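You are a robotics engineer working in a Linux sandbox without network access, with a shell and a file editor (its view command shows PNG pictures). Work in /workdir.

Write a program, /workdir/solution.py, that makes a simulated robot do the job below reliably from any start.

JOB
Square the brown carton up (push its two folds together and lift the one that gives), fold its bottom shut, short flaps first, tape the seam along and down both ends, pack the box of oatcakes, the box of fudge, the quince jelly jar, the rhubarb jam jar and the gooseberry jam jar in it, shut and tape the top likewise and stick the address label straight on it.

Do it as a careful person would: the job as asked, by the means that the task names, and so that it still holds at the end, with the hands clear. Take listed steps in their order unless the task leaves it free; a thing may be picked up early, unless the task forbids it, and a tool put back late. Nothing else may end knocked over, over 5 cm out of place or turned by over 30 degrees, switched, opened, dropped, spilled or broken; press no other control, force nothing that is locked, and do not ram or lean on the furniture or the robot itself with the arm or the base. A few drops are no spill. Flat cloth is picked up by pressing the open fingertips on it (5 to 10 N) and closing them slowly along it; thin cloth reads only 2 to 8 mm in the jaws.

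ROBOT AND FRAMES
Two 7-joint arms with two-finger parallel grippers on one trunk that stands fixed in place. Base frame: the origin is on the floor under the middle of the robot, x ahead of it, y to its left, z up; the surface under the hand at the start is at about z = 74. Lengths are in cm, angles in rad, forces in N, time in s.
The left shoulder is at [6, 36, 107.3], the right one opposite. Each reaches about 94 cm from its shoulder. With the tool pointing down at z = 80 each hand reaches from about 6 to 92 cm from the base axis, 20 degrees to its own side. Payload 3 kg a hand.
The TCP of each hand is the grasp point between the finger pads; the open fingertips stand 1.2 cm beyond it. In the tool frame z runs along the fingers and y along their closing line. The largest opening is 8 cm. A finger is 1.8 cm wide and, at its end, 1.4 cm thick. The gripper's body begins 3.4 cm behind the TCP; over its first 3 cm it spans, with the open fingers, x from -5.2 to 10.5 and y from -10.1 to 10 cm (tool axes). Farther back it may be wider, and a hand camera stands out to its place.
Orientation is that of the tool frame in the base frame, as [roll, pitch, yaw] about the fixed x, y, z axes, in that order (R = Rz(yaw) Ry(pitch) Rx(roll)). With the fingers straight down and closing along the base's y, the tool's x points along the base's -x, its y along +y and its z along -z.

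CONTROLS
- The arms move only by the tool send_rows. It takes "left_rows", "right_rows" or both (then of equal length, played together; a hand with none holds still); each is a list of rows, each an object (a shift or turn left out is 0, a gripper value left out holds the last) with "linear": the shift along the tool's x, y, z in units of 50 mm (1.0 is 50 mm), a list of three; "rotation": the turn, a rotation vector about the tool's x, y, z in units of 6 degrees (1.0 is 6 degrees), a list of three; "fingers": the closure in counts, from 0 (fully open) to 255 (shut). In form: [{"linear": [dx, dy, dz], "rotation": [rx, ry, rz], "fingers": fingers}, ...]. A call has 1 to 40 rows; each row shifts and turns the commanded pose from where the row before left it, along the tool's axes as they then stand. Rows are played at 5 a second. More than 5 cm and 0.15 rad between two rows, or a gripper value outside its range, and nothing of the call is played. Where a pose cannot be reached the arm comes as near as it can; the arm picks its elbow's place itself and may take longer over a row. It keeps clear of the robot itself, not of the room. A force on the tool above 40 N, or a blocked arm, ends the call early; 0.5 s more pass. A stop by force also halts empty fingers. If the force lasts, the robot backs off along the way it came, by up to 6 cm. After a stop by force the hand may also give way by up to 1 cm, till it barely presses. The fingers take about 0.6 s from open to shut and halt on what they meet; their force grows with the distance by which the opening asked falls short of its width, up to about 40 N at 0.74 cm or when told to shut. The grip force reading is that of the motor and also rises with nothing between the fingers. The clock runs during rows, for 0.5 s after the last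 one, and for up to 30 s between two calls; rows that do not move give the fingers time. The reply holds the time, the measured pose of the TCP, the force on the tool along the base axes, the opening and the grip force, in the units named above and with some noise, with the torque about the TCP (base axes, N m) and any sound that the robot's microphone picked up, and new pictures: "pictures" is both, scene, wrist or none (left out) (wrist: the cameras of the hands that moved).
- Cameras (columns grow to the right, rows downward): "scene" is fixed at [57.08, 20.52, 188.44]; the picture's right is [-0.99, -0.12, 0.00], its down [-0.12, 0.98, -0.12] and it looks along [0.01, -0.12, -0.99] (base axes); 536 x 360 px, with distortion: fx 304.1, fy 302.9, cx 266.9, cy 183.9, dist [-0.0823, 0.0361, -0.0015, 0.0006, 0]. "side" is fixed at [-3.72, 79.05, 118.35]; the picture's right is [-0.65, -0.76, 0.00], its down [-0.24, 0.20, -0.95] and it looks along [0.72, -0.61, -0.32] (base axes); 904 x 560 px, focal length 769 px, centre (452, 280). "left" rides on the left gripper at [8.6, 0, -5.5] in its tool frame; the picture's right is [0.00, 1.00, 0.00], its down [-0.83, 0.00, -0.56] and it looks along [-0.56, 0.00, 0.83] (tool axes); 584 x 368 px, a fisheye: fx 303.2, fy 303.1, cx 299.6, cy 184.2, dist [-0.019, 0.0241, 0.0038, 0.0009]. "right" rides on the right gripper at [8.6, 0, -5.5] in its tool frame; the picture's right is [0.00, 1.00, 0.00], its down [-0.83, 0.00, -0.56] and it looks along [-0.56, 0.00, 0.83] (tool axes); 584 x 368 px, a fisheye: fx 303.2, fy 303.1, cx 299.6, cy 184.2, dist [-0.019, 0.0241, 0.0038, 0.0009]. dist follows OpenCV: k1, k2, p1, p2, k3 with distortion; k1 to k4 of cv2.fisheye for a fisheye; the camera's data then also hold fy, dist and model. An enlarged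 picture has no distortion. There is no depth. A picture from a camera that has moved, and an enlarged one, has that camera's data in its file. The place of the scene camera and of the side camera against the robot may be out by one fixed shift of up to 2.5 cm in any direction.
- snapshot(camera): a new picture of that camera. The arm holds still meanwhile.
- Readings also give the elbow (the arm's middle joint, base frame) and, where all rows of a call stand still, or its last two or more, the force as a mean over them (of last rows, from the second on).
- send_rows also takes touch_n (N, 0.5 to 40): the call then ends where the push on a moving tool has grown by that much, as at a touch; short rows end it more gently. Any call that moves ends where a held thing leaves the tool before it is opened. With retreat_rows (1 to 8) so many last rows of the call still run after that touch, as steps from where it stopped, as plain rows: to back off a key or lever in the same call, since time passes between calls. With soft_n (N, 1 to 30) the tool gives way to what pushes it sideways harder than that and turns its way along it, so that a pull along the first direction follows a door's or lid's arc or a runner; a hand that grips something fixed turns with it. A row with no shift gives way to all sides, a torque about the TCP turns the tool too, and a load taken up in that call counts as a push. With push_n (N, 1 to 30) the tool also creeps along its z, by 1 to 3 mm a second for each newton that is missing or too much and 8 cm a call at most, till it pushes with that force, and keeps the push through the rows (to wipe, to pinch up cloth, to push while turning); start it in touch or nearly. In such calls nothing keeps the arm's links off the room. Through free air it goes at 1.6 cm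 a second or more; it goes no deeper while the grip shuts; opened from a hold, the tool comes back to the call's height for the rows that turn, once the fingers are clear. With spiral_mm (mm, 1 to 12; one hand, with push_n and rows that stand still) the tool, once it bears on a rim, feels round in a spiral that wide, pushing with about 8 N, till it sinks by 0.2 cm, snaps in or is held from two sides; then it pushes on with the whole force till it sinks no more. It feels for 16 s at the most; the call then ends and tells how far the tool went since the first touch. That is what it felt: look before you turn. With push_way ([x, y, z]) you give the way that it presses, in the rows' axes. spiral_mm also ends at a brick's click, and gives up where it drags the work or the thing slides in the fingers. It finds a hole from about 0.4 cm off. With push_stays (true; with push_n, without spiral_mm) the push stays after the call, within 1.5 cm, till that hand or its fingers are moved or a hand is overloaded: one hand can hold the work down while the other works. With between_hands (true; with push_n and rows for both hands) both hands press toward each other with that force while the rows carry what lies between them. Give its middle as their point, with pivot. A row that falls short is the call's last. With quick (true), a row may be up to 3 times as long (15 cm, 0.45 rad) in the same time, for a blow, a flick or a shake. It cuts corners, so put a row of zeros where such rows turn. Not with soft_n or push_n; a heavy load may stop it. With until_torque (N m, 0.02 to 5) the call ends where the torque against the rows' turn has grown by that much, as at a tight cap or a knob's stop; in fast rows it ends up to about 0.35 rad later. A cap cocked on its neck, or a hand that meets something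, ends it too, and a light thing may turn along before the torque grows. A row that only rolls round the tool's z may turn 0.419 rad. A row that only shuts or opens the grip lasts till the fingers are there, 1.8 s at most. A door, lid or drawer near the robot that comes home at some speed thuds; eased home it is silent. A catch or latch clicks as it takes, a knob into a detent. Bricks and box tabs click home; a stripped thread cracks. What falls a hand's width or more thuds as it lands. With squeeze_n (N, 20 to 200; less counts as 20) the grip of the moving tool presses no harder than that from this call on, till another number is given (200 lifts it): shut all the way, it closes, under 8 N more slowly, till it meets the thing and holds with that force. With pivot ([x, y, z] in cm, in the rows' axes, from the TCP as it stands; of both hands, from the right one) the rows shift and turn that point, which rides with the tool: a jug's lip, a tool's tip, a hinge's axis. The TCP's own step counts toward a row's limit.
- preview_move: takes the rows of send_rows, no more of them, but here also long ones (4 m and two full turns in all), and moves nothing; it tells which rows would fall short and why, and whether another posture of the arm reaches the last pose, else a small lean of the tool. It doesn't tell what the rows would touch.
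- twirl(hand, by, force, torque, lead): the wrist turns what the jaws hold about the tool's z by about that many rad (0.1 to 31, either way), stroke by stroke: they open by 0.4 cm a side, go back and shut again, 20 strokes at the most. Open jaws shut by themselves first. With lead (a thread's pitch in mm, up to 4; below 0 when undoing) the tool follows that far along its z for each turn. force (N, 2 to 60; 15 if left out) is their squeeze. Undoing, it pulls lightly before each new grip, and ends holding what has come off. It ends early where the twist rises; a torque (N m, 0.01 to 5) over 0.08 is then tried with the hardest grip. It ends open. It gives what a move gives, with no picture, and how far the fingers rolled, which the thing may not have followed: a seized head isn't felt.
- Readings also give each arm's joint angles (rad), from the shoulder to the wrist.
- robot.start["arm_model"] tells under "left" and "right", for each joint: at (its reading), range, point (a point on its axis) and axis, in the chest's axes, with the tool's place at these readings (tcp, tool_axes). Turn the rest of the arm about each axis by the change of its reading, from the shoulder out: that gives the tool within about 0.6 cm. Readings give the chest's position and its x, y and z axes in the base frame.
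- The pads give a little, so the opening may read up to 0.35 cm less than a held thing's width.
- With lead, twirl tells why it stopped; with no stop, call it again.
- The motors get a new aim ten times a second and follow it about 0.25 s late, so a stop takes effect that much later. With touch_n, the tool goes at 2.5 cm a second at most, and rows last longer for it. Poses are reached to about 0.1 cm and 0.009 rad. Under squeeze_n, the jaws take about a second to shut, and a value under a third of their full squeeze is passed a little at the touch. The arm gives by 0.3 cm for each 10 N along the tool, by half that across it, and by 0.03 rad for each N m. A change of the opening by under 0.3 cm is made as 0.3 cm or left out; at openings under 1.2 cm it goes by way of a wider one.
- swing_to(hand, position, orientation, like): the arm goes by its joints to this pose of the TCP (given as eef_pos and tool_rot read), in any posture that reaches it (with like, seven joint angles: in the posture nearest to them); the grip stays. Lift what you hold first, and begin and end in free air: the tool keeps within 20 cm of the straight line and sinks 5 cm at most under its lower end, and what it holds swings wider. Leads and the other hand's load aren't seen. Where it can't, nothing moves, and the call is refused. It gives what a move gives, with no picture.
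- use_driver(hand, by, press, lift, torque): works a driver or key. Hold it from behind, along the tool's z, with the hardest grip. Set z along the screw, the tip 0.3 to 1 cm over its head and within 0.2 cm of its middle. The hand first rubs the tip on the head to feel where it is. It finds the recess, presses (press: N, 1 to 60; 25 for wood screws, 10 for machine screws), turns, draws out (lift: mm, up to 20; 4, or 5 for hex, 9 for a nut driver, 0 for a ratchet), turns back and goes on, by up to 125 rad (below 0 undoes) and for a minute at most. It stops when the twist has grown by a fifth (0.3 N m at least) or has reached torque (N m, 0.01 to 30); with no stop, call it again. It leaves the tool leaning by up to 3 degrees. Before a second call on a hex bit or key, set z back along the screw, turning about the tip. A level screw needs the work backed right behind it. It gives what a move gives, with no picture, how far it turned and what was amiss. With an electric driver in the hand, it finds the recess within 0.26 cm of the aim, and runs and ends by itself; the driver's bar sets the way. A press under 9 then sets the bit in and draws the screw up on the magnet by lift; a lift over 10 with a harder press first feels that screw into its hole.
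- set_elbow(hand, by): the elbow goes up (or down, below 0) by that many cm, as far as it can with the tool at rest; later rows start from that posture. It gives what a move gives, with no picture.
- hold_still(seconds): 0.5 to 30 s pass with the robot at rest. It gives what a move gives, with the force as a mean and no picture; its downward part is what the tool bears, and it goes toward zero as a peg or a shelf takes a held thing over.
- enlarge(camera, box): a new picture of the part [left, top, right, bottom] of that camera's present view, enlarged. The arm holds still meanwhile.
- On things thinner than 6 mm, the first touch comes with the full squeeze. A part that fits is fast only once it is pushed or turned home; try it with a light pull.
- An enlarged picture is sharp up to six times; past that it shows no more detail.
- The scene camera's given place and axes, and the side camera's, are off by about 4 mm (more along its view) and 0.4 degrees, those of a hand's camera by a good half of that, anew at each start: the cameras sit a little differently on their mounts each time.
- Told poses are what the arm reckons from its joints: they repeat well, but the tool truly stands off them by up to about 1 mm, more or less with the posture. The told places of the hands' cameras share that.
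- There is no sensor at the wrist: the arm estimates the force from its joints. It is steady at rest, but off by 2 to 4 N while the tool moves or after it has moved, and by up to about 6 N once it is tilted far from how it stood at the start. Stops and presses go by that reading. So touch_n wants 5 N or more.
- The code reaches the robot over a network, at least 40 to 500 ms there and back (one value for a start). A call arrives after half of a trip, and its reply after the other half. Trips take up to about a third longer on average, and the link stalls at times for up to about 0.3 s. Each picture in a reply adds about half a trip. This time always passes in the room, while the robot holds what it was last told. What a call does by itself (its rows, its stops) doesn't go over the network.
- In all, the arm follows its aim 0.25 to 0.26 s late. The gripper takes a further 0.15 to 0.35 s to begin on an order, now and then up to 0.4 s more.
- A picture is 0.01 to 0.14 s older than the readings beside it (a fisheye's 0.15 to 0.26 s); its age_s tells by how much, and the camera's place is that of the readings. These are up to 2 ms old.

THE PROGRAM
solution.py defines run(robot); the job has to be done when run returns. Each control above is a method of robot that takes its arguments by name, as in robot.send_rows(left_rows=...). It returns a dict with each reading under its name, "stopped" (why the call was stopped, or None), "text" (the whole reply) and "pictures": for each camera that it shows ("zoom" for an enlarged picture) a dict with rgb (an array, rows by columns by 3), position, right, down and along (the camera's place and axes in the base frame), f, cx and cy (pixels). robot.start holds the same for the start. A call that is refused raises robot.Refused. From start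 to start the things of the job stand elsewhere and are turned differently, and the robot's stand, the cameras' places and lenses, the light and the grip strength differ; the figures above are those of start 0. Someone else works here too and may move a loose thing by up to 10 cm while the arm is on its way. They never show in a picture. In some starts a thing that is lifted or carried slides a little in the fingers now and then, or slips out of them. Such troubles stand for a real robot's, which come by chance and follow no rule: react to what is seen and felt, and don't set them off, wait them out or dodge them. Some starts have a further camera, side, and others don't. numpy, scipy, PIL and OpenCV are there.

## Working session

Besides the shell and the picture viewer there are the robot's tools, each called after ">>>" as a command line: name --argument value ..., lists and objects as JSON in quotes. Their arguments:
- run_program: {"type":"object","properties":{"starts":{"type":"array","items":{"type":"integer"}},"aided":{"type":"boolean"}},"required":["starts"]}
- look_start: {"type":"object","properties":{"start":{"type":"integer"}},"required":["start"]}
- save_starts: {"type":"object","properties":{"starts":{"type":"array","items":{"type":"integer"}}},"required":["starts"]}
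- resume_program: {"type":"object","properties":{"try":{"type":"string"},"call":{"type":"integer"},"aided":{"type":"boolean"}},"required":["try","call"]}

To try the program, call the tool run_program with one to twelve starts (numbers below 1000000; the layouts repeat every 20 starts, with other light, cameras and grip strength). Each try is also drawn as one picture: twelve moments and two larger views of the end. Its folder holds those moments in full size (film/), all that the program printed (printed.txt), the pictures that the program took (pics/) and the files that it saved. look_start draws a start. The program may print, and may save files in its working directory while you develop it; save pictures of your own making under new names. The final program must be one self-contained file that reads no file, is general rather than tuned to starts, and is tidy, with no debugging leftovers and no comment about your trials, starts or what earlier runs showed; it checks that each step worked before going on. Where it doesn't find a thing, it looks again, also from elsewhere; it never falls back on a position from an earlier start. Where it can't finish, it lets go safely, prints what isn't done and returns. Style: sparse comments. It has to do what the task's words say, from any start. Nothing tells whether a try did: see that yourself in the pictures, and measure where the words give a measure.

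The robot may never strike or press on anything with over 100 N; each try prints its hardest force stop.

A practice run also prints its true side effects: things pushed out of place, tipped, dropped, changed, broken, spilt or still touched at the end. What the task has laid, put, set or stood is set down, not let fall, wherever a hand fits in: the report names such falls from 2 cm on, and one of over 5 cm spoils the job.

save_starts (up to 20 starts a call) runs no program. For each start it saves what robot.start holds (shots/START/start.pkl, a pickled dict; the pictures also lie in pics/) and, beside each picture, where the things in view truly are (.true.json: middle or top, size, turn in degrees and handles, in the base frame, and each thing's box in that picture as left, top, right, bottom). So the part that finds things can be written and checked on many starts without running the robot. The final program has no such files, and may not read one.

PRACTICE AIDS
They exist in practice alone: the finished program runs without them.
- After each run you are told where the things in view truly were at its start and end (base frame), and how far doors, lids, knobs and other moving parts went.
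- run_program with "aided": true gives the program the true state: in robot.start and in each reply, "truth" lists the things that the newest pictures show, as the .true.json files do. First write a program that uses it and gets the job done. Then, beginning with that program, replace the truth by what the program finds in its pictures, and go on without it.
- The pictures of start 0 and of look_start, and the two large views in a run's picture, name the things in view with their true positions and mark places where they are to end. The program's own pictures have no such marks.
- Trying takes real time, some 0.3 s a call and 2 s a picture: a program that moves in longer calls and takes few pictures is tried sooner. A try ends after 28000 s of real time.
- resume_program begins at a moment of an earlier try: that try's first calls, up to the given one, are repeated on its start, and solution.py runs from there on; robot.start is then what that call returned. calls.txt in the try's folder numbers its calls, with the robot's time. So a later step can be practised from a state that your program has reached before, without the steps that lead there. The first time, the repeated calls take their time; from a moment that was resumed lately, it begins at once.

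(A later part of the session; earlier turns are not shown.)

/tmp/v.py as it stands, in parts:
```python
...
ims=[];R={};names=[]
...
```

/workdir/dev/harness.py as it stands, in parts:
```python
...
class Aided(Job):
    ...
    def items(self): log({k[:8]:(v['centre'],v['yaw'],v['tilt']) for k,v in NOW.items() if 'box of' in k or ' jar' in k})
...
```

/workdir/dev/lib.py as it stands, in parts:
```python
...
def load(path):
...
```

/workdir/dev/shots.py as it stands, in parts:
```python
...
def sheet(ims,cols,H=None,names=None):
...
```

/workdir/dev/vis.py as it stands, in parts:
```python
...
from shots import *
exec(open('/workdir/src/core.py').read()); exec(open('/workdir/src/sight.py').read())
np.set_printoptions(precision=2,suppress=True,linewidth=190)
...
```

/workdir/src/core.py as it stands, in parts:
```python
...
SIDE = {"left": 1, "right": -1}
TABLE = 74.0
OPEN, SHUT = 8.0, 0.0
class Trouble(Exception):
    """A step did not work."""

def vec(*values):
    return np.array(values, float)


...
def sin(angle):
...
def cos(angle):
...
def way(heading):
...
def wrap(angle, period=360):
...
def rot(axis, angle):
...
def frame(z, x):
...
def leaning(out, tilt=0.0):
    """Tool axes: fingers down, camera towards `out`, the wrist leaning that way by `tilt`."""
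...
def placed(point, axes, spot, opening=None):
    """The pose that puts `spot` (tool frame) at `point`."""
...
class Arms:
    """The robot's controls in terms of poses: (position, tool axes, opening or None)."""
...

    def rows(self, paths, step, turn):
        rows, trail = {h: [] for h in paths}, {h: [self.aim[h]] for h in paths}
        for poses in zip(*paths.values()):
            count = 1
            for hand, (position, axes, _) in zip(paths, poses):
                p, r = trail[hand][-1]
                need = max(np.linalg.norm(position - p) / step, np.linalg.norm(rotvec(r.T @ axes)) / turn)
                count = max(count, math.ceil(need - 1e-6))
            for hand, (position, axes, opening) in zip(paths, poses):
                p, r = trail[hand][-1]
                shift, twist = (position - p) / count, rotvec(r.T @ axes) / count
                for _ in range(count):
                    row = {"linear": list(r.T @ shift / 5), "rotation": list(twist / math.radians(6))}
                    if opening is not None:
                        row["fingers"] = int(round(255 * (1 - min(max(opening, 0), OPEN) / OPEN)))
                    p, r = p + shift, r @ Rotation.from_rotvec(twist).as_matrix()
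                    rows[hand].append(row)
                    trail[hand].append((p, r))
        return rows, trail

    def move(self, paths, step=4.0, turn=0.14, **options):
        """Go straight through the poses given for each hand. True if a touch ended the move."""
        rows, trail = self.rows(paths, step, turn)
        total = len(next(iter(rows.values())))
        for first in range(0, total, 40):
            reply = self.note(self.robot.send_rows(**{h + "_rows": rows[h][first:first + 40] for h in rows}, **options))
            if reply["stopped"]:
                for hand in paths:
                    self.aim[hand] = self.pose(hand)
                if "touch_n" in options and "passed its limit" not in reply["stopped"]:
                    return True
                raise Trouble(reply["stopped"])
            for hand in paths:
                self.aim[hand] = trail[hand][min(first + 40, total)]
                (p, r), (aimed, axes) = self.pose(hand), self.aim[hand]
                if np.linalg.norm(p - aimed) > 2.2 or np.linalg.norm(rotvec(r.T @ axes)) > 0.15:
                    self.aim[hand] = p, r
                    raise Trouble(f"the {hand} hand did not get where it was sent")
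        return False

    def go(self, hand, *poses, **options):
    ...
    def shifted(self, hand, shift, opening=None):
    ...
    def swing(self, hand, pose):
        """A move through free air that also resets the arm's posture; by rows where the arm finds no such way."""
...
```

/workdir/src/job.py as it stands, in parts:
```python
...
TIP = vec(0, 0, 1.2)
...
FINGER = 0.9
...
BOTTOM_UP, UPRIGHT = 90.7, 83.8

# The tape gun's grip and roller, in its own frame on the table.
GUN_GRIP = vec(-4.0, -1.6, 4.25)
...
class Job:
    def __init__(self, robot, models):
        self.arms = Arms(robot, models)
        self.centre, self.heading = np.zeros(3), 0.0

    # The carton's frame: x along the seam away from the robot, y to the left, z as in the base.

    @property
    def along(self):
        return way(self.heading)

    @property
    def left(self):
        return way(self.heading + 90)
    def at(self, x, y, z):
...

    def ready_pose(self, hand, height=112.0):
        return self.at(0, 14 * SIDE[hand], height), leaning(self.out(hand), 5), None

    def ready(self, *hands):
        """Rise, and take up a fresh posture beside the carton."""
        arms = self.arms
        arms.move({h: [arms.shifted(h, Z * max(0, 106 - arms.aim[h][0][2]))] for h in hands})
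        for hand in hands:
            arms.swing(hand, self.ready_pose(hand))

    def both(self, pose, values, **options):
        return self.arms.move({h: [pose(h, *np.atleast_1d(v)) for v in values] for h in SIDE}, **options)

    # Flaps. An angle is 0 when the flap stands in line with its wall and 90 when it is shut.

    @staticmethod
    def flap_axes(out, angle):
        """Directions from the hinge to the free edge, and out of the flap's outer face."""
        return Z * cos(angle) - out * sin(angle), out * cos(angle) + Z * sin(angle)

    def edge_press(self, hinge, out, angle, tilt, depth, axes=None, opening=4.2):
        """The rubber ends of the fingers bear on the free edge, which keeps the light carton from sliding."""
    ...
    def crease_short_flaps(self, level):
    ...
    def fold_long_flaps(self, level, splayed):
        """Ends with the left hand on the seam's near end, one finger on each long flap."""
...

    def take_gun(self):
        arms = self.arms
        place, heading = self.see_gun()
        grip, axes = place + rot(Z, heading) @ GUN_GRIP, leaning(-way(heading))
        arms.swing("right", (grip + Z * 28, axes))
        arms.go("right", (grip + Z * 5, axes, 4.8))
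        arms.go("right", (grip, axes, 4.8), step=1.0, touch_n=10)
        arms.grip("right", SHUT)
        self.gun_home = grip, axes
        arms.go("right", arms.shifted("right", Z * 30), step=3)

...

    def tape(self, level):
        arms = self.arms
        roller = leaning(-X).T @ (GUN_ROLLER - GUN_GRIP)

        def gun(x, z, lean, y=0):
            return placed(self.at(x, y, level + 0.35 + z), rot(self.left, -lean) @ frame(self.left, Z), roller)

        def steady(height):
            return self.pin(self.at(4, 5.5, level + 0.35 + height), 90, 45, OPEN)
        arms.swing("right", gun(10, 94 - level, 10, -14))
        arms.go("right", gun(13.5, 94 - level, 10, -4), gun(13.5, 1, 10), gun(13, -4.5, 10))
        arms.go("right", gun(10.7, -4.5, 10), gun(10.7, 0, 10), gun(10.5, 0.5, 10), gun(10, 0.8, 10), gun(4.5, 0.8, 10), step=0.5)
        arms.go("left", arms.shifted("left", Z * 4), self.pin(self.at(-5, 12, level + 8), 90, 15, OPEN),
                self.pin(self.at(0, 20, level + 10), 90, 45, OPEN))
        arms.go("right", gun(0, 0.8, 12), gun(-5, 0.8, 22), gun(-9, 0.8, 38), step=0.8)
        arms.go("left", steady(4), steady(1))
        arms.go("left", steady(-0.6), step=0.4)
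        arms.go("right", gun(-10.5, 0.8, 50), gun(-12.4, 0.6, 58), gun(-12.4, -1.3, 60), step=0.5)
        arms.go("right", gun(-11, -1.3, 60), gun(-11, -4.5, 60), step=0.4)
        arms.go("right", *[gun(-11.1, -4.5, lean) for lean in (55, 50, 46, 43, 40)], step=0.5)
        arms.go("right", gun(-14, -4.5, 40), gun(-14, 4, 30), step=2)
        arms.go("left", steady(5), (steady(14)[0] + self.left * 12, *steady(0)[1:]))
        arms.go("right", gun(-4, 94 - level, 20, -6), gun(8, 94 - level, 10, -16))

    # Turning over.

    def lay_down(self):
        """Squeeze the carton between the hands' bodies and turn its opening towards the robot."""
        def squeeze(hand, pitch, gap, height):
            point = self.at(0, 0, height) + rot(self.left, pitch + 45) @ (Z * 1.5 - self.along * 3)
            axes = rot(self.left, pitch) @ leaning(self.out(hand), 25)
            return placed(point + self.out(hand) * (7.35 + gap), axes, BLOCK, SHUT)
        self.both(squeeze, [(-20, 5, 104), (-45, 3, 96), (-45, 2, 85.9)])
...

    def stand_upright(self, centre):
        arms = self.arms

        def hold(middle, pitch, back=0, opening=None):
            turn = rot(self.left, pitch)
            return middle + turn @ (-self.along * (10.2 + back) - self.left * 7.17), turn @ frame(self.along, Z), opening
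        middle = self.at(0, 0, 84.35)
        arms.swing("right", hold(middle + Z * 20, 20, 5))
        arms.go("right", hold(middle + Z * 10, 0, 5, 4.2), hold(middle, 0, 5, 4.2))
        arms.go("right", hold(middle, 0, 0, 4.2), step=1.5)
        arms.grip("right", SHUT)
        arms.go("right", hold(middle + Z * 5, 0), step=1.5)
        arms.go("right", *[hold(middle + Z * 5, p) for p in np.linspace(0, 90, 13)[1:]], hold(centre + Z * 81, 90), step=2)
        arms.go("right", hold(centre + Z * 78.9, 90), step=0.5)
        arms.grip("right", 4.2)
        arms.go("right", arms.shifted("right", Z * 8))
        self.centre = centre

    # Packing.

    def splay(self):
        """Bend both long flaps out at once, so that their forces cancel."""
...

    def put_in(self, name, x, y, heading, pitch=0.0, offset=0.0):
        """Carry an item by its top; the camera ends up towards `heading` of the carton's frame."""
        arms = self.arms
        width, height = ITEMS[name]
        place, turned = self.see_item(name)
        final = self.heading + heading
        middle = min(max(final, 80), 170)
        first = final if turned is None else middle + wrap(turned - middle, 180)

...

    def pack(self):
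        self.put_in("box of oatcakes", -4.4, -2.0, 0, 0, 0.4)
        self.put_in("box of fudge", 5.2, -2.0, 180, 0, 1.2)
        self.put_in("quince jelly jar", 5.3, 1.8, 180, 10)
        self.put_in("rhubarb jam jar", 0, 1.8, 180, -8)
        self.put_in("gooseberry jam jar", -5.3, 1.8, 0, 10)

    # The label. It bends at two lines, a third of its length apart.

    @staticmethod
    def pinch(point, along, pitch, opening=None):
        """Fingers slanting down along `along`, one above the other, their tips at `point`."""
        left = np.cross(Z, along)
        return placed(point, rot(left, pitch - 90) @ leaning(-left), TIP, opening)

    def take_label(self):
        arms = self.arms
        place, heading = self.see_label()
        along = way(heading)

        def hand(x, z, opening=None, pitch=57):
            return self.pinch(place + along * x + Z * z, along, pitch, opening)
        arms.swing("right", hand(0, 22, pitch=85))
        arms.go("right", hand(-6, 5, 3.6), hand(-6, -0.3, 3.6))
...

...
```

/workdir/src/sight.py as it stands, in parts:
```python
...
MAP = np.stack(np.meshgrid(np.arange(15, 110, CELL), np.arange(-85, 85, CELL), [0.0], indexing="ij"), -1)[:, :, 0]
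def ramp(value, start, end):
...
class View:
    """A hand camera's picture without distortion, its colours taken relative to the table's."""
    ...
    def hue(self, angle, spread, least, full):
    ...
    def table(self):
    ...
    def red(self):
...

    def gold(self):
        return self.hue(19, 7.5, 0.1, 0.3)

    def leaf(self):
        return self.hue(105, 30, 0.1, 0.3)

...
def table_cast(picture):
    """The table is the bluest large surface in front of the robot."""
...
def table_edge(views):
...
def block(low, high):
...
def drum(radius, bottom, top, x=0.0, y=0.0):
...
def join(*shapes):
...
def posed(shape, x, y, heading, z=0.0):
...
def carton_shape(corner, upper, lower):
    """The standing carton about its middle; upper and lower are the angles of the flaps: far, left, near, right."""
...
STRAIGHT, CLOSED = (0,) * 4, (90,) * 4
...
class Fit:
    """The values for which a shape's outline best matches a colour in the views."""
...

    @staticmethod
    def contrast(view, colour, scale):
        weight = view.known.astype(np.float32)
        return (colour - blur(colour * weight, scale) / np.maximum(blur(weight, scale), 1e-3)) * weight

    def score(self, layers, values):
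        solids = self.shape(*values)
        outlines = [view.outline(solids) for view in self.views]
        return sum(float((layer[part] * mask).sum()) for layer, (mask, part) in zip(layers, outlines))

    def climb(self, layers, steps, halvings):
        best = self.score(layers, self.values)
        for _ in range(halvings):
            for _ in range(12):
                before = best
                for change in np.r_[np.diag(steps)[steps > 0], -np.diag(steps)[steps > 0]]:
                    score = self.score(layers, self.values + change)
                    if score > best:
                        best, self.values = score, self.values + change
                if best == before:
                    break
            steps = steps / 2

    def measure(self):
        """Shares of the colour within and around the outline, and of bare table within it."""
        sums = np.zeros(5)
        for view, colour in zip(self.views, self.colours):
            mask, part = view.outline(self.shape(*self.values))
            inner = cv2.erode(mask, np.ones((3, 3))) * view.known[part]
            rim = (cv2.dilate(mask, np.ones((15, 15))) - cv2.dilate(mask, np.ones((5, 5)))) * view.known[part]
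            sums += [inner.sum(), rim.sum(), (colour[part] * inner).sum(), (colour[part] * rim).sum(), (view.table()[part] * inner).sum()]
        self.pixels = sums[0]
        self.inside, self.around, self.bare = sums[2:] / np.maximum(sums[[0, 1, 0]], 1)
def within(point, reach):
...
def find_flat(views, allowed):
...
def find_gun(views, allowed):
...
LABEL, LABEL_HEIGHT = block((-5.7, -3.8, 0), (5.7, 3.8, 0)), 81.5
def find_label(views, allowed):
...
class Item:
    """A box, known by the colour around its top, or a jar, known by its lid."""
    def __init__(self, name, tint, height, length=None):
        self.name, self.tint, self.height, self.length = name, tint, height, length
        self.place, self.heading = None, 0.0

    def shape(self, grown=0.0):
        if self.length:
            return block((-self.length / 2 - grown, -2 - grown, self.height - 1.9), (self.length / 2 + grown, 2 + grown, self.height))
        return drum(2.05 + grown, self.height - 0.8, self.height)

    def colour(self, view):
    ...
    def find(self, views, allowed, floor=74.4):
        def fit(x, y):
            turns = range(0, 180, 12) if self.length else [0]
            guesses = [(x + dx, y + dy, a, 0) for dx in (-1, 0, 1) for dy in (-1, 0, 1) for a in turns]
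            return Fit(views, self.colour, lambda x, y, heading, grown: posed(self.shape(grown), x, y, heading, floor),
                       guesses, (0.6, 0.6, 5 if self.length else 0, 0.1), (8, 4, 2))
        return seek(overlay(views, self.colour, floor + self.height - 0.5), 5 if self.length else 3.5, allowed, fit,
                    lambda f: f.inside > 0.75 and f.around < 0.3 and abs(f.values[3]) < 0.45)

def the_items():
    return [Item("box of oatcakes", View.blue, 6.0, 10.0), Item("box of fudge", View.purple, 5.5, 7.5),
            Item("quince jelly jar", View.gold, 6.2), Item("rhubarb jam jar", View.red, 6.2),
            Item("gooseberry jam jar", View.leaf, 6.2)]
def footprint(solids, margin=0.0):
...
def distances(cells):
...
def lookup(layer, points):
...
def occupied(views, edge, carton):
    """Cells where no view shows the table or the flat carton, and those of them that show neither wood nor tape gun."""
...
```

View /tmp/m.png

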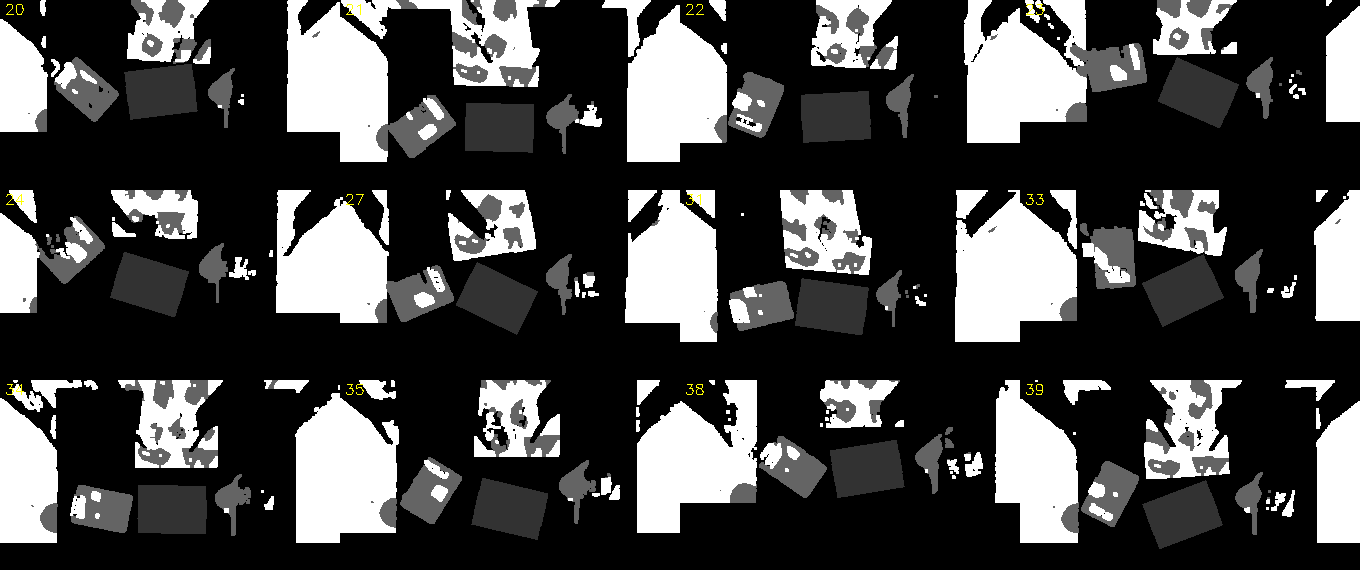

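```bash
cd /workdir; python3 - <<'E'
s=open('src/sight.py').read()
s=s.replace("return self.hue(105, 30, 0.1, 0.3)","return ramp(self.green - 0.4 * np.abs(self.warm), 0.06, 0.2)")
s=s.replace('''    def gold(self):''','''    def deep_red(self):
        return self.red() * ramp(self.warm - 0.62 * cv2.dilate(self.warm * self.red(), np.ones((15, 15))), 0, 0.3)

    def gold(self):''')
s=s.replace('Item("rhubarb jam jar", View.red','Item("rhubarb jam jar", View.deep_red')
s=s.replace('''    def shape(self, grown=0.0):
        if self.length:
            return block((-self.length / 2 - grown, -2 - grown, self.height - 1.9), (self.length / 2 + grown, 2 + grown, self.height))
        return drum(2.05 + grown, self.height - 0.8, self.height)
''','''    def shape(self, extent):
        """The extent is how far the colour shows down a box's sides, or out to a lid's rim."""
        if self.length:
            return block((-self.length / 2, -2, self.height - np.clip(extent, 1.5, self.height)), (self.length / 2, 2, self.height))
        return drum(extent, self.height - 0.8, self.height)
''')
s=s.replace('''            guesses = [(x + dx, y + dy, a, 0) for dx in (-1, 0, 1) for dy in (-1, 0, 1) for a in turns]
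            return Fit(views, self.colour, lambda x, y, heading, grown: posed(self.shape(grown), x, y, heading, floor),
                       guesses, (0.6, 0.6, 5 if self.length else 0, 0.1), (8, 4, 2))''','''            guesses = [(x + dx, y + dy, a, extent) for dx in (-1, 0, 1) for dy in (-1, 0, 1) for a in turns
                       for extent in ((2, 4, 5.5) if self.length else (1.9,))]
            return Fit(views, self.colour, lambda x, y, heading, extent: posed(self.shape(extent), x, y, heading, floor),
                       guesses, (0.6, 0.6, 5, 1) if self.length else (0.6, 0.6, 0, 0.1), (8, 4, 2))''')
s=s.replace("abs(f.values[3]) < 0.45)","(self.length or 1.4 < f.values[3] < 2.4))")
open('src/sight.py','w').write(s)
E
python3 /tmp/v.py | grep -v "flat\|gun\|label"
cat > /tmp/p.py <<'E'
exec(open('/workdir/dev/vis.py').read())
W=pickle.load(open('/tmp/W.pkl','rb')); ims=[]
def area(x,y0,y1): return np.array([(a,b,0) for a in np.linspace(-x,x,int(x)+2) for b in np.linspace(y0,y1,int(abs(y1-y0)/2)+2) if abs(a)==x or b in(y0,y1)])
for st,(E,taken,tall,T,now) in W.items():
    tall=tall.copy()
    for it in the_items():
        t=T[it.name]; tall|=footprint(posed(it.shape(2.4),*t['centre'][:2],t['yaw']+(90 if 'fudge' in it.name else 0)))
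    l=T['address label']; tall|=footprint(posed(block((-5.7,-6,0),(8.5,6,0)),*l['centre'][:2],l['yaw']+90))
    g=T['red tape gun']; roll=footprint(posed(drum(5.4,0,0,3.7,1),*g['centre'][:2],g['yaw']))
    low,high,mid=distances(taken|tall),distances(tall),distances(tall|roll)
    parts=[(low,np.r_[area(11.8,-17,17),area(4,-19.5,19.5)]),(high,np.r_[area(12,17,25),area(2.5,17,32)]),(mid,np.r_[area(10.4,-22,-17),area(2.5,-30,-17)])]
    xs,ys=np.meshgrid(np.arange(E+2,E+30,1.),now[1]+np.arange(-14,15,1.),indexing='ij'); best=None; t0=time.time()
    for hd in (-30,-25,-20,-15,-10,-5,0,5):
        P=np.stack([xs,ys,xs*0],-1)[:,:,None]
        c=np.min([lookup(m,P+posed(p,0,0,hd)).min(-1) for m,p in parts],0)
        sup=(P+posed(np.array([(-4.8,17,0),(-4.8,-3,0)]),0,0,hd))[...,0].min(-1)-E
        tx=xs+7*way(hd+90)[0]
        sc=np.minimum(np.minimum(c,sup),3)-0.03*np.hypot(xs-now[0],ys-now[1])-0.01*abs(hd+5)-np.maximum(0,38-tx)*.2-np.maximum(0,tx-63)*.2
        k=np.unravel_index(sc.argmax(),sc.shape)
        if best is None or sc[k]>best[0]: best=(sc[k],xs[k],ys[k],hd,c[k],sup[k])
    print(st,'E',E,'now',now,'->',np.array(best[1:]),'t%.2f'%(time.time()-t0))
    im=np.dstack([taken*100+tall*155]*3).clip(0,255).astype(np.uint8); im[...,2][MAP[...,0]<E]=90
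    for m,p in parts:
        for q in posed(p,*best[1:4]): im[int((q[0]-15)*2),int((q[1]+85)*2)]=(255,255,0)
    ims.append(im[::-1,::-1][30:,30:-30])
sheet(ims,4,240,list(W))
E
python3 /tmp/p.py
```

```text
  none 23 quince j survey
  none 24 quince j survey
  none 24 rhubarb  survey
  none 24 gooseber survey
 box of o survey med [-0.02 -0.41 -0.66  0.97  0.    1.38] |err| [0.6  0.66 0.71 2.25 2.71] yaw [4.12 5.94] in 0.81 ar 0.11
   box of o near med [-0.02 -0.02  0.06  0.92  0.02  3.  ] |err| [0.43 0.75 1.04 1.24 1.37] yaw [0.62 1.5 ] in 0.86 ar 0.17
 box of f survey med [-0.26 -0.44  0.41  0.99  0.    1.56] |err| [0.64 0.81 0.96 1.19 1.41] yaw [3.38 5.19] in 0.89 ar 0.09
   box of f near med [-0.09 -0.12  0.06  0.98  0.    0.75] |err| [0.41 0.45 0.48 0.5  0.54] yaw [2.12 2.19] in 0.94 ar 0.0
 quince j survey med [-0.15 -0.19  0.    0.99  0.    1.93] |err| [0.4  0.41 0.5  0.69 0.75] yaw [0. 0.] in 0.97 ar 0.07
   quince j near med [ 0.04 -0.08  0.    1.    0.    1.99] |err| [0.35 0.36 0.36 0.38 0.39] yaw [0. 0.] in 0.98 ar 0.01
 rhubarb  survey med [-0.4  -0.42  0.    0.99  0.    1.77] |err| [0.73 0.78 0.86 0.87 1.34] yaw [0. 0.] in 0.97 ar 0.0
   rhubarb  near med [-0.01  0.06  0.    1.    0.    1.88] |err| [0.32 0.37 0.49 0.57 0.64] yaw [0. 0.] in 0.98 ar 0.0
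 gooseber survey med [-0.44 -0.45  0.    1.    0.01  1.72] |err| [0.63 0.64 0.9  0.98 1.06] yaw [0. 0.] in 0.98 ar 0.04
   gooseber near med [-0.04 -0.05  0.    1.    0.    1.83] |err| [0.36 0.38 0.44 0.48 0.59] yaw [0. 0.] in 0.98 ar 0.02
20 E 42.5 now [63.94  4.28  7.19] -> [ 54.5    1.28 -30.     3.     6.34] t0.05
21 E 27.5 now [45.97  5.09 -1.56] -> [ 36.5    1.09 -15.     3.35   3.59] t0.05
22 E 37.0 now [51.31  6.84  3.12] -> [48.    6.84  0.    3.35  6.2 ] t0.05
23 E 47.5 now [ 63.31  -4.44 -23.75] -> [57.5  -2.44 -5.    3.54  4.96] t0.05
24 E 47.0 now [ 62.5   10.   -17.19] -> [62.   12.   -5.    3.5   9.96] t0.05
27 E 42.0 now [ 55.56   6.28 -25.94] -> [ 52.    -1.72 -20.     3.     4.46] t0.06
31 E 32.5 now [51.38  8.78 -8.12] -> [ 41.5    2.78 -30.     2.92   3.34] t0.05
33 E 43.0 now [59.47  3.28 25.31] -> [54.    2.28 -5.    3.    5.96] t0.05
34 E 27.0 now [45.   -1.28 -0.62] -> [ 38.    -7.28 -30.     2.5    5.34] t0.06
35 E 32.0 now [ 45.31  -0.22 -13.44] -> [42.   -1.22 -5.    3.2   4.96] t0.05
38 E 47.0 now [65.34 -8.81  9.38] -> [ 60.   -12.81 -25.     3.16   7.38] t0.05
39 E 27.0 now [42.41  3.44 20.62] -> [39.    2.44 -5.    3.16  6.96] t0.05
```

View /tmp/m.png

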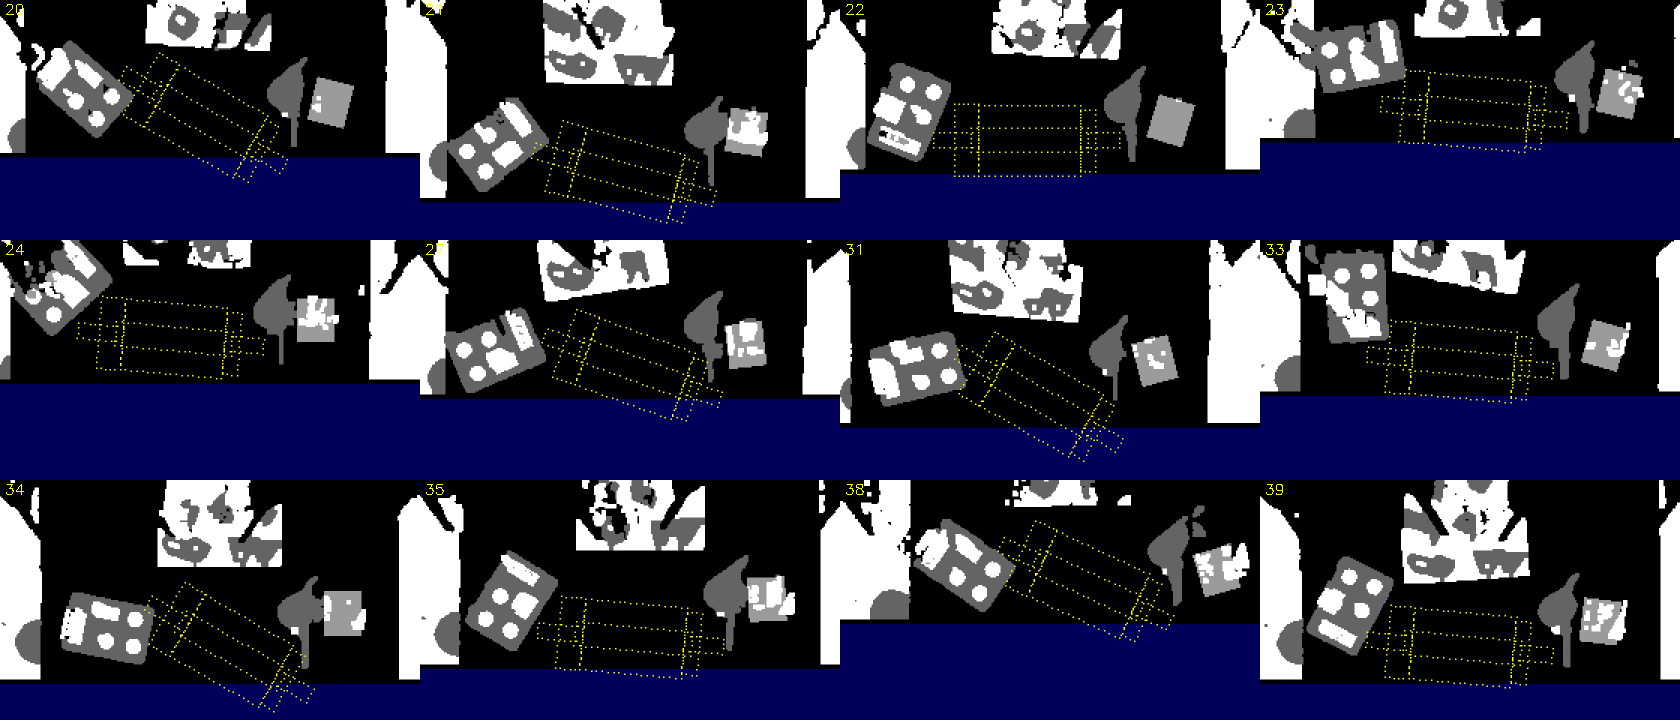

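```bash
cd /workdir
cp src/job.py dev/job_ctx3.py
python3 - <<'E'
s=open('/workdir/src/core.py').read()
s=s.replace('''def vec(*values):''','''class Slip(Trouble):
    """The held thing left the fingers."""


def vec(*values):''',1)
s=s.replace('''                if "touch_n" in options and "passed its limit" not in reply["stopped"]:
                    return True
                raise Trouble(reply["stopped"])''','''                if "touch_n" in options and not any(w in reply["stopped"] for w in ("passed its limit", "left the tool")):
                    return True
                raise self.trouble(reply)''')
s=s.replace('''            if reply["stopped"]:
                raise Trouble(reply["stopped"])
            return''','''            if reply["stopped"]:
                raise self.trouble(reply)
            return''')
s=s.replace('''    def rows(self, paths''','''    @staticmethod
    def trouble(reply):
        return (Slip if "left the tool" in reply["stopped"] else Trouble)(reply["stopped"])

    def rows(self, paths''')
open('/workdir/src/core.py','w').write(s)

s=open('/workdir/src/job.py').read()
a=s.index('# The tape gun\'s grip'); b=s.index('    # The carton\'s frame')
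s=s[:a]+'''# The tape gun's grip and roller, about the middle of its roll on the table.
GUN_GRIP = vec(-7.7, -2.6, 4.25)
GUN_ROLLER = vec(10.45, -6.1, 2.9)


def rectangle(x0, x1, y0, y1):
    """Points along its sides."""
    return np.array([(x, y, 0) for x in np.linspace(x0, x1, int((x1 - x0) / 2) + 2)
                     for y in np.linspace(y0, y1, int((y1 - y0) / 2) + 2) if x in (x0, x1) or y in (y0, y1)])


class Job:
    def __init__(self, robot, models):
        self.arms = Arms(robot, models)
        self.centre, self.heading, self.corner = np.zeros(3), 0.0, 2.0
        self.cast, self.mount = {}, {h: np.zeros(3) for h in SIDE}
        self.items = the_items()
        self.gun = self.gun_home = self.label = None

'''+s[b:]
a=s.index('    def ready_pose'); b=s.index('    def both(')
s=s[:a]+'''    def ready(self, *hands, side=13.0, height=114.0, tilt=12.0):
        """Rise, and take up a fresh posture from which the camera sees the carton."""
        arms = self.arms
        low = [h for h in hands if arms.aim[h][0][2] < 105]
        if low:
            arms.move({h: [arms.shifted(h, Z * (106 - arms.aim[h][0][2]))] for h in low})
        for hand in hands:
            arms.swing(hand, (self.at(0, side * SIDE[hand], height), leaning(self.out(hand), tilt)))

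'''+s[b:]
a=s.index('    # Flaps. An angle')
s=s[:a]+'''    # Looking.

    def look(self, *hands, fingers=False):
        views = []
        for hand in hands:
            picture = dict(self.arms.robot.snapshot(camera=hand)["pictures"][hand])
            picture["position"] = vec(*picture["position"]) + self.arms.pose(hand)[1] @ self.mount[hand]
            if hand not in self.cast:
                self.cast[hand] = table_cast(picture)
            views.append(View(picture, self.cast[hand], fingers))
        return views

    def survey(self):
        arms = self.arms

        def lookout(hand, x, y):
            return vec(x, y * SIDE[hand], 118), leaning(-X, -15), OPEN
        arms.move({h: [arms.shifted(h, Z * 8 - X * 2, OPEN)] for h in SIDE})
        for hand in ("right", "left"):
            arms.swing(hand, lookout(hand, 42, 24))
        self.edge = table_edge(self.look(*SIDE))
        for x, y in ((19, 24), (14, 34), (25, 18)):
            arms.move({h: [lookout(h, self.edge + x, y)] for h in SIDE})
            views = self.look(*SIDE)
            on_table = (MAP[..., 0] > self.edge) & (MAP[..., 0] < self.edge + 55)
            flat = find_flat(views, on_table)
            if flat is None:
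                continue
            left = MAP[..., 1] > flat.values[1]
            gun, label = find_gun(views[1:], on_table & ~left), find_label(views[1:], on_table & ~left)
            items = [item.find(views[:1], on_table & left) for item in self.items]
            if gun and label and all(items):
                break
        else:
            raise Trouble("not all things were found")
        self.place_carton(flat.values)
        self.gun, self.label = gun.values, label.values
        for item, found in zip(self.items, items):
            item.pose = found.values[:3]
        taken, tall = occupied(views, self.edge, flat.shape(*flat.values))
        tall |= footprint(join(posed(block((-5.7, -6, 0), (8.5, 6, 0)), *self.label), *[posed(i.shape(2.4), *i.pose) for i in self.items]))
        self.to_any, self.to_tall = distances(taken | tall), distances(tall)
        self.to_roll = distances(tall | footprint(posed(drum(5.4, 0, 0), *self.gun)))

    def calibrate(self):
        """Two looks from opposite sides show how far each hand's camera sits off its told place."""
        jar = min((i for i in self.items if not i.length), key=lambda i: i.pose[0])
        things = {"left": (jar.pose, 60, jar.find), "right": (self.gun, 175, find_gun)}
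        seen = {h: [] for h in SIDE}
        for turn in (0, 180):
            for hand, (pose, heading, find) in things.items():
                self.arms.swing(hand, (vec(*pose[:2], 104), leaning(way(heading + turn))))
                seen[hand].append(find(self.look(hand), within(pose, 4)))
        for hand, (first, second) in seen.items():
            if first and second and np.linalg.norm((second.values - first.values)[:2]) < 1.8:
                self.mount[hand] = leaning(way(things[hand][1])).T @ vec(*(second.values - first.values)[:2] / 2, 0)

    def place_carton(self, values):
        self.centre, self.heading = vec(*values[:2], 0), values[2]

    def fit_carton(self, views, shape, more, steps, reach=0):
        shifts = np.arange(-reach, reach + 1, 3)
        guesses = [(self.centre[0] + dx, self.centre[1] + dy, self.heading + turn, *more)
                   for dx in shifts for dy in shifts for turn in ((-24, -12, 0, 12, 24) if reach else (0,))]
        return Fit(views, View.card, lambda x, y, heading, *rest: posed(shape(*rest), x, y, heading),
                   guesses, (1, 1, 4, *steps), (0, 8, 4, 2) if reach else (10, 4, 2))

    def see(self, shape, more=(), steps=(), hands=tuple(SIDE)):
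        """Find the carton in the given shape and return the shape's own values."""
        views = self.look(*hands)
        for reach in (0, 12):
            found = self.fit_carton(views, shape, more, steps, reach)
            if found.bare < 0.02:
                self.place_carton(found.values)
                return found.values[3:]
        raise Trouble("the carton is not as it should be")

    def see_lying(self):
        self.corner, = self.see(lying_shape, [self.corner], [4])

    def see_standing(self, level, short, long, hands=tuple(SIDE)):
        """Takes the expected angles of the upper flaps and returns those seen: far, left, near, right."""
        def shape(corner, *flaps):
            return carton_shape(corner, flaps, STRAIGHT if level == BOTTOM_UP else CLOSED) + Z * (level - 4.8)
        self.corner, *flaps = self.see(shape, [self.corner, short, long, short, long], [3, 12, 6, 12, 6], hands)
        return flaps

    # Squaring up.

    def room_to_square(self):
        """The nearest pose of the flat carton that leaves room for both hands beside its folds."""
        carton = rectangle(-11.8, 11.8, -17, 17)
        parts = [(self.to_any, np.r_[carton, rectangle(-4, 4, -19.5, 19.5)]),
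                 (self.to_tall, np.r_[rectangle(-12, 12, 17, 25), rectangle(-2.5, 2.5, 17, 32)]),
                 (self.to_roll, np.r_[rectangle(-10.4, 10.4, -22, -17), rectangle(-2.5, 2.5, -30, -17)])]
        shifts = np.array([(x, y, 0) for x in range(-20, 9) for y in range(-15, 16)], float)
        spots = self.centre + shifts
        plans = []
        for heading in [*range(-30, 6, 5), min(max(self.heading, -30), 5)]:
            turn = heading - self.heading
            room = [lookup(layer, spots[:, None] + posed(points, 0, 0, heading)).min(1) for layer, points in parts]
            room += [lookup(self.to_any, self.centre + shifts[:, None] * t + posed(carton, 0, 0, self.heading + turn * t)).min(1) + 1.5
                     for t in (0.3, 0.65)]
            room.append(spots[:, 0] + posed(rectangle(-4.8, 4.8, -3, 17), 0, 0, heading)[:, 0].min() - self.edge - 1)
            reach = np.maximum(np.abs(spots[:, 0] - 7 * sin(heading) - 50) - 12, 0)
            merit = np.minimum(np.min(room, 0), 2.4) - 0.2 * reach - 0.02 * np.linalg.norm(shifts, axis=1) - 0.01 * abs(heading + 5)
            plans.append((merit.max(), *spots[merit.argmax(), :2], heading))
        return vec(*max(plans)[1:])

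    def slide_flat(self, target):
        start = vec(*self.centre[:2], self.heading)

        def press(hand, share, height):
            pose = start + (target - start) * share
            out = way(pose[2] + 90 * SIDE[hand])
            return placed(vec(*pose[:2], TABLE + 1.1 - 0.13 * SIDE[hand] + height) + out * 7, leaning(out), TIP, OPEN)
        self.both(press, [(0, 12), (0, 1)])
        self.both(press, [(0, -0.25)], step=0.5)
        self.both(press, [(t, -0.25) for t in np.linspace(0, 1, 7)], step=0.8, turn=0.05)
        self.both(press, [(1, 1), (1, 12)])
        self.place_carton(target)

    def push_folds(self):
        """The left fold is held while the right one is pushed towards it and lifted, and then bent over to stay."""
        arms = self.arms
        base = self.centre + self.left * 7 * cos(self.corner)

        def finger(hand, y, z, tilt):
            return placed(base + self.left * y + Z * (TABLE + z), leaning(self.out(hand), tilt), TIP - X * FINGER, 4.9)

        def push(hand, angle, clear=0, rise=0):
            if hand == "left":
                return finger(hand, 10 + clear - np.interp(angle, [8, 30, 70], [0.7, 0.5, 0.2]),
                              np.interp(angle, [15, 60], [0.3, 0.9]) + rise, np.interp(angle, [15, 60], [7, 28]))
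            radius = 14 - np.interp(angle, [8, 30, 71, 85, 90, 120], [0.7, 0.5, 0.5, 0.9, 0.8, 0.1])
            return finger(hand, -10 - radius * cos(angle) - clear, np.interp(angle, [90, 120], [0.38, 0.58]) + radius * sin(angle) + rise, 7)
        start = max(self.corner, 2)
        self.both(push, [(start, 2, 14), (start, 2, 1.5)])
        self.both(push, [(start, 2, 0), (start, 0, 0)], step=0.4)
        self.both(push, np.linspace(start, 85, 13)[1:], step=0.6)
        arms.go("left", push("left", 85, 1.2, 0.2), finger("left", 12, 12, 25), finger("left", 25, 22, 15), step=2)
        arms.go("right", *[push("right", a) for a in (94, 102, 110, 120, 130, 135)], step=0.7)
        arms.go("right", *[push("right", a, 0, 0.2) for a in (125, 110, 100)], push("right", 100, 0, 8), step=1.0)
        self.corner = 83
        self.centre = base - self.left * 7 * cos(self.corner)

    def square_up(self):
        for _ in range(6):
            flat = self.corner < 20
            self.ready(*SIDE, **(dict(side=11, height=108, tilt=-5) if flat else {}))
            self.see_lying()
            if self.corner > 76:
                return
            target = self.room_to_square()
            if self.corner < 12 and np.abs((target - (*self.centre[:2], self.heading)) * (1, 1, 0.3)).max() > 1.2:
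                self.slide_flat(target)
            else:
                self.push_folds()
        raise Trouble("the carton does not open")

    def work_spot(self):
        spots = np.array([(x, y, 0) for x in np.arange(self.edge + 11.5, self.edge + 25, 0.5) for y in range(-10, 20)])
        parts = [(self.to_any, rectangle(-11, 13.5, -9, 9)), (self.to_tall, rectangle(-12, 12, -15, 15))]
        room = np.min([lookup(layer, spots[:, None] + points).min(1) for layer, points in parts], 0)
        return spots[np.argmax(np.minimum(room, 2.5) - 0.05 * np.abs(spots[:, 0] - 54) - 0.03 * np.abs(spots[:, 1] - 6))]

    def stand_bottom_up(self):
        """Lift the open carton by a bottom flap and stand it on its top flaps."""
        arms = self.arms
        grip = vec(-9.3, -7 * cos(self.corner), 7 * sin(self.corner) + 0.17)

        def hold(middle, heading, pitch, back=0, opening=None):
            turn = rot(Z, heading) @ rot(Y, pitch)
            return middle + turn @ (grip - X * back), turn @ frame(X, -Y), opening
        middle, heading, spot = self.at(0, 0, TABLE + 0.35 + 7 * sin(self.corner)), self.heading, self.spot
        arms.swing("left", (self.at(0, 30, 114), leaning(self.left, 20)))
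        arms.swing("right", hold(middle + Z * 18, heading, 35, 5))
        arms.go("right", hold(middle + Z * 8, heading, 0, 5.5, 4.2), hold(middle, heading, 0, 5.5, 4.2))
        arms.go("right", hold(middle, heading, 0, 0, 4.2), step=1.5)
        if not 0.15 < arms.grip("right", SHUT) < 0.6:
            raise Trouble("the flap was missed")
        high = middle + Z * 8
        arms.go("right", hold(high, heading, 0), step=2)
        arms.go("right", *[hold(high + (spot + Z * 89.5 - high) * t, heading, 90 * t) for t in np.linspace(0, 1, 13)[1:]],
                *[hold(spot + Z * 89.5, h, 90) for h in np.linspace(heading, -90, 9)[1:]], hold(spot + Z * 87, -90, 90), step=2)
        arms.go("right", hold(spot + Z * 85.85, -90, 90), step=0.5)
        arms.grip("right", 4.2)
        arms.go("right", arms.shifted("right", Z * 8))
        self.centre, self.heading, self.corner = spot, 0.0, 180 - self.corner

'''+s[a:]
a=s.index('    def take_gun'); b=s.index('    def tape(')
s=s[:a]+'''    @staticmethod
    def gun_grip(pose, height=0.0, opening=None):
        return posed(GUN_GRIP, *pose, TABLE + height), leaning(-way(pose[2])), opening

    def take_gun(self):
        arms = self.arms
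        for _ in range(4):
            arms.swing("right", self.gun_grip(self.gun + (3, 0, 0), 28))
            found = find_gun(self.look("right"), within(self.gun, 20))
            if not found:
                continue
            self.gun = found.values
            if self.gun_home is None:
                self.gun_home = self.gun
            arms.go("right", self.gun_grip(self.gun, 5, 4.8))
            if not arms.go("right", self.gun_grip(self.gun, 0, 4.8), step=1.0, touch_n=10) and 1.8 < arms.grip("right", SHUT) < 2.6:
                arms.go("right", arms.shifted("right", Z * 30), step=3)
                return
            arms.grip("right", 4.8)
            arms.go("right", arms.shifted("right", Z * 26, OPEN))
        raise Trouble("the tape gun could not be taken")

    def return_gun(self):
        arms = self.arms
        arms.swing("right", self.gun_grip(self.gun_home, 30))
        arms.go("right", self.gun_grip(self.gun_home, 2))
        arms.go("right", self.gun_grip(self.gun_home, -0.5), step=0.4, touch_n=6)
        arms.grip("right", 4.8)
        arms.go("right", arms.shifted("right", Z * 26, OPEN))
        self.gun = self.gun_home

'''+s[b:]
a=s.index('    # Turning over.')
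s=s[:a]+'''    def seal(self, level):
        splayed = level == UPRIGHT
        long = -72 if splayed else 0
        self.ready(*SIDE)
        self.see_standing(level, 0, long)
        self.arms.go("right", (self.at(0, -24, 112), leaning(-self.left, 20), None))
        self.crease_short_flaps(level)
        self.ready(*SIDE)
        self.see_standing(level, 55, long)
        self.arms.go("right", (self.at(0, -24, 112), leaning(-self.left, 20), None))
        self.fold_long_flaps(level, splayed)
        self.ready("right", side=20, height=110, tilt=12)
        self.see_standing(level, 90, 90, ["right"])
        self.take_gun()
        self.tape(level)
        self.return_gun()
        self.ready(*SIDE)
        self.see_standing(level, 90, 90)

'''+s[a:]
s=s.replace('''    def stand_upright(self, centre):
        arms = self.arms
''','''    def stand_upright(self):
        arms, centre = self.arms, self.spot
''')
s=s.replace('''        self.centre = centre

''','''        self.centre, self.corner = centre, 180 - self.corner

    def turn_over(self):
        self.lay_down()
        self.ready(*SIDE)
        self.see(lambda: carton_shape(90, CLOSED, STRAIGHT) @ rot(Y, 90).T + Z * 84.35)
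        self.arms.go("left", (self.at(0, 30, 114), leaning(self.left, 20), None))
        self.stand_upright()
        self.ready(*SIDE)
        self.see_standing(UPRIGHT, 0, 0)

''')
a=s.index('    def put_in'); b=s.index('    # The label.')
s=s[:a]+'''    def pick(self, item, final, pitch, offset):
        """Take an item by its top, turned as little as may be from its final heading."""
        arms = self.arms

        def hand(height, opening=None):
            middle = min(max(final, 80), 170)
            towards = middle + wrap(item.pose[2] - middle, 180) if item.length else min(max(final, 40), 200)
            return placed(vec(*item.pose[:2], 74.4 + item.height + height) + way(towards) * offset, leaning(way(towards), pitch), TIP, opening)
        for _ in range(4):
            arms.swing("left", hand(20))
            arms.grip("left", OPEN, squeeze_n=200)
            found = item.find(self.look("left"), within(item.pose, 15))
            if not found:
                continue
            item.pose = found.values[:3]
            arms.go("left", hand(5))
            found = item.find(self.look("left"), within(item.pose, 3))
            if not found:
                arms.go("left", hand(20))
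                continue
            item.pose = found.values[:3]
            arms.go("left", hand(1.5, 6.2), step=2)
            if not arms.go("left", hand(-2), step=1.0, touch_n=8) and 3.6 < arms.grip("left", SHUT, squeeze_n=20) < 4.9:
                return
            arms.grip("left", 6.2)
            arms.go("left", hand(20))
        raise Trouble(f"the {item.name} could not be taken")

    def put_in(self, item, x, y, heading, pitch=0.0, offset=0.0):
        """The camera ends up towards `heading` of the carton's frame."""
        arms = self.arms

        def hand(y, z, opening=None):
            towards = way(self.heading + heading)
            return placed(self.at(x, y, z) + towards * offset, leaning(towards, pitch), TIP, opening)
        self.pick(item, self.heading + heading, pitch, offset)
        arms.go("left", arms.shifted("left", Z * 19), step=3)
        self.see_standing(UPRIGHT, 0, -72, ["right"])
        arms.go("left", hand(y, 97.5), step=3)
        arms.go("left", hand(y, 83), step=2.5)
        arms.go("left", hand(y, 72.7 + item.height + 0.02 * abs(pitch)), step=0.8)
        arms.grip("left", 4.6)
        arms.go("left", hand(y, 82), step=1.5)
        if item.length:
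            arms.go("left", hand(2.8, 82))
            arms.grip("left", 1.3, squeeze_n=200)
            arms.go("left", hand(2.9, 79.5), step=1.0)
            arms.go("left", *[hand(min(2.9, 4.25 - w / 2), 79.5, w) for w in np.linspace(1.7, 5.7, 11)], step=0.5)
            arms.go("left", hand(1.6, 79.5, 4), hand(1.6, 82), step=1.5)
        arms.go("left", arms.shifted("left", Z * 19))

    def pack(self):
        self.splay()
        self.ready(*SIDE)
        self.see_standing(UPRIGHT, 0, -72)
        self.arms.go("right", (self.at(0, -27, 112), leaning(-self.left, 20), None))
        slots = [(-4.4, -2.0, 0, 0, 0.4), (5.2, -2.0, 180, 0, 1.2), (5.3, 1.8, 180, 10), (0, 1.8, 180, -8), (-5.3, 1.8, 0, 10)]
        for item, slot in zip(self.items, slots):
            self.put_in(item, *slot)

'''+s[b:]
s=s.replace('''        place, heading = self.see_label()
        along = way(heading)
''','''        arms.swing("right", (vec(*self.label[:2], 104), leaning(way(self.label[2] - 90))))
        found = find_label(self.look("right"), within(self.label, 15))
        if not found:
            raise Trouble("the label was not found")
        self.label = found.values
        place, along = vec(*self.label[:2], LABEL_HEIGHT), way(self.label[2])
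''')
open('/workdir/src/job.py','w').write(s)
s=open('/workdir/src/sight.py').read()
s=s.replace("        self.place, self.heading = None, 0.0\n","        self.pose = None\n")
open('/workdir/src/sight.py','w').write(s)
E
grep -n "79.5" dev/job_ctx3.py | head -3; grep -n "put_in" runs/041_start10/log.txt | head -14 | cut -c1-150
```

```text
237:        arms.go("left", hand(self.at(x, y, 79.5 + 0.035 * abs(pitch)), final), step=0.8)
243:            arms.go("left", hand(self.at(x, 2.9, 79.5), final), step=1.0)
244:            arms.go("left", *[hand(self.at(x, min(2.9, 4.25 - w / 2), 79.5), final, w) for w in np.linspace(1.7, 5.7, 11)], step=0.5)
4:put_in:443 t=316 L[ 65.4  41.7 101.2] F[0 0 1] w0.0
5:put_in:444 t=318 L[65.3 41.5 79.6] F[1 0 1] w6.0
6:put_in:445 t=320 L[65.3 41.5 79.6] F[1 0 1] w3.9
7:put_in:449 t=325 L[ 45.3  -0.8 100. ] F[ 0  2 -2] w3.9
8:put_in:450 t=327 L[45.4 -0.7 84. ] F[-1  0  0] w3.9
9:put_in:451 t=329 L[45.4 -0.7 80.6] F[-2 -1  5] w3.9 | [49.7, 8.5, 79.0] -1.0/90 bt=-90
10:put_in:452 t=331 L[45.4 -0.7 80.6] F[-1  0  3] w4.5 | [49.7, 8.5, 79.0] -1.0/90 bt=-88
11:put_in:453 t=332 L[45.3 -0.7 82.9] F[ 0  1 -2] w4.5 | [49.7, 8.5, 79.0] -1.0/90 bt=-69 ft=-69
12:put_in:455 t=333 L[45.4  4.1 83. ] F[-1  0  0] w4.5 | [49.7, 8.5, 79.0] -1.0/90 ft=-69
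13:put_in:456 t=334 L[45.4  4.2 83. ] F[0 0 0] w1.3
14:put_in:457 t=336 L[45.5  4.2 80.6] F[0 0 3] w1.3 | [49.7, 8.5, 79.0] -1.0/90 ft=-89
15:put_in:458 t=338 L[45.5  3.  80.7] F[1 4 5] w5.2 | [49.7, 8.3, 79.0] -1.0/90 ft=-89
16:put_in:459 t=340 L[45.4  3.  83. ] F[ 0  0 -1] w4.0 | [49.7, 8.3, 79.0] -1.0/90 bt=-69 ft=-69
17:put_in:460 t=341 L[45.4  2.9 99. ] F[ 0  1 -1] w4.0
```

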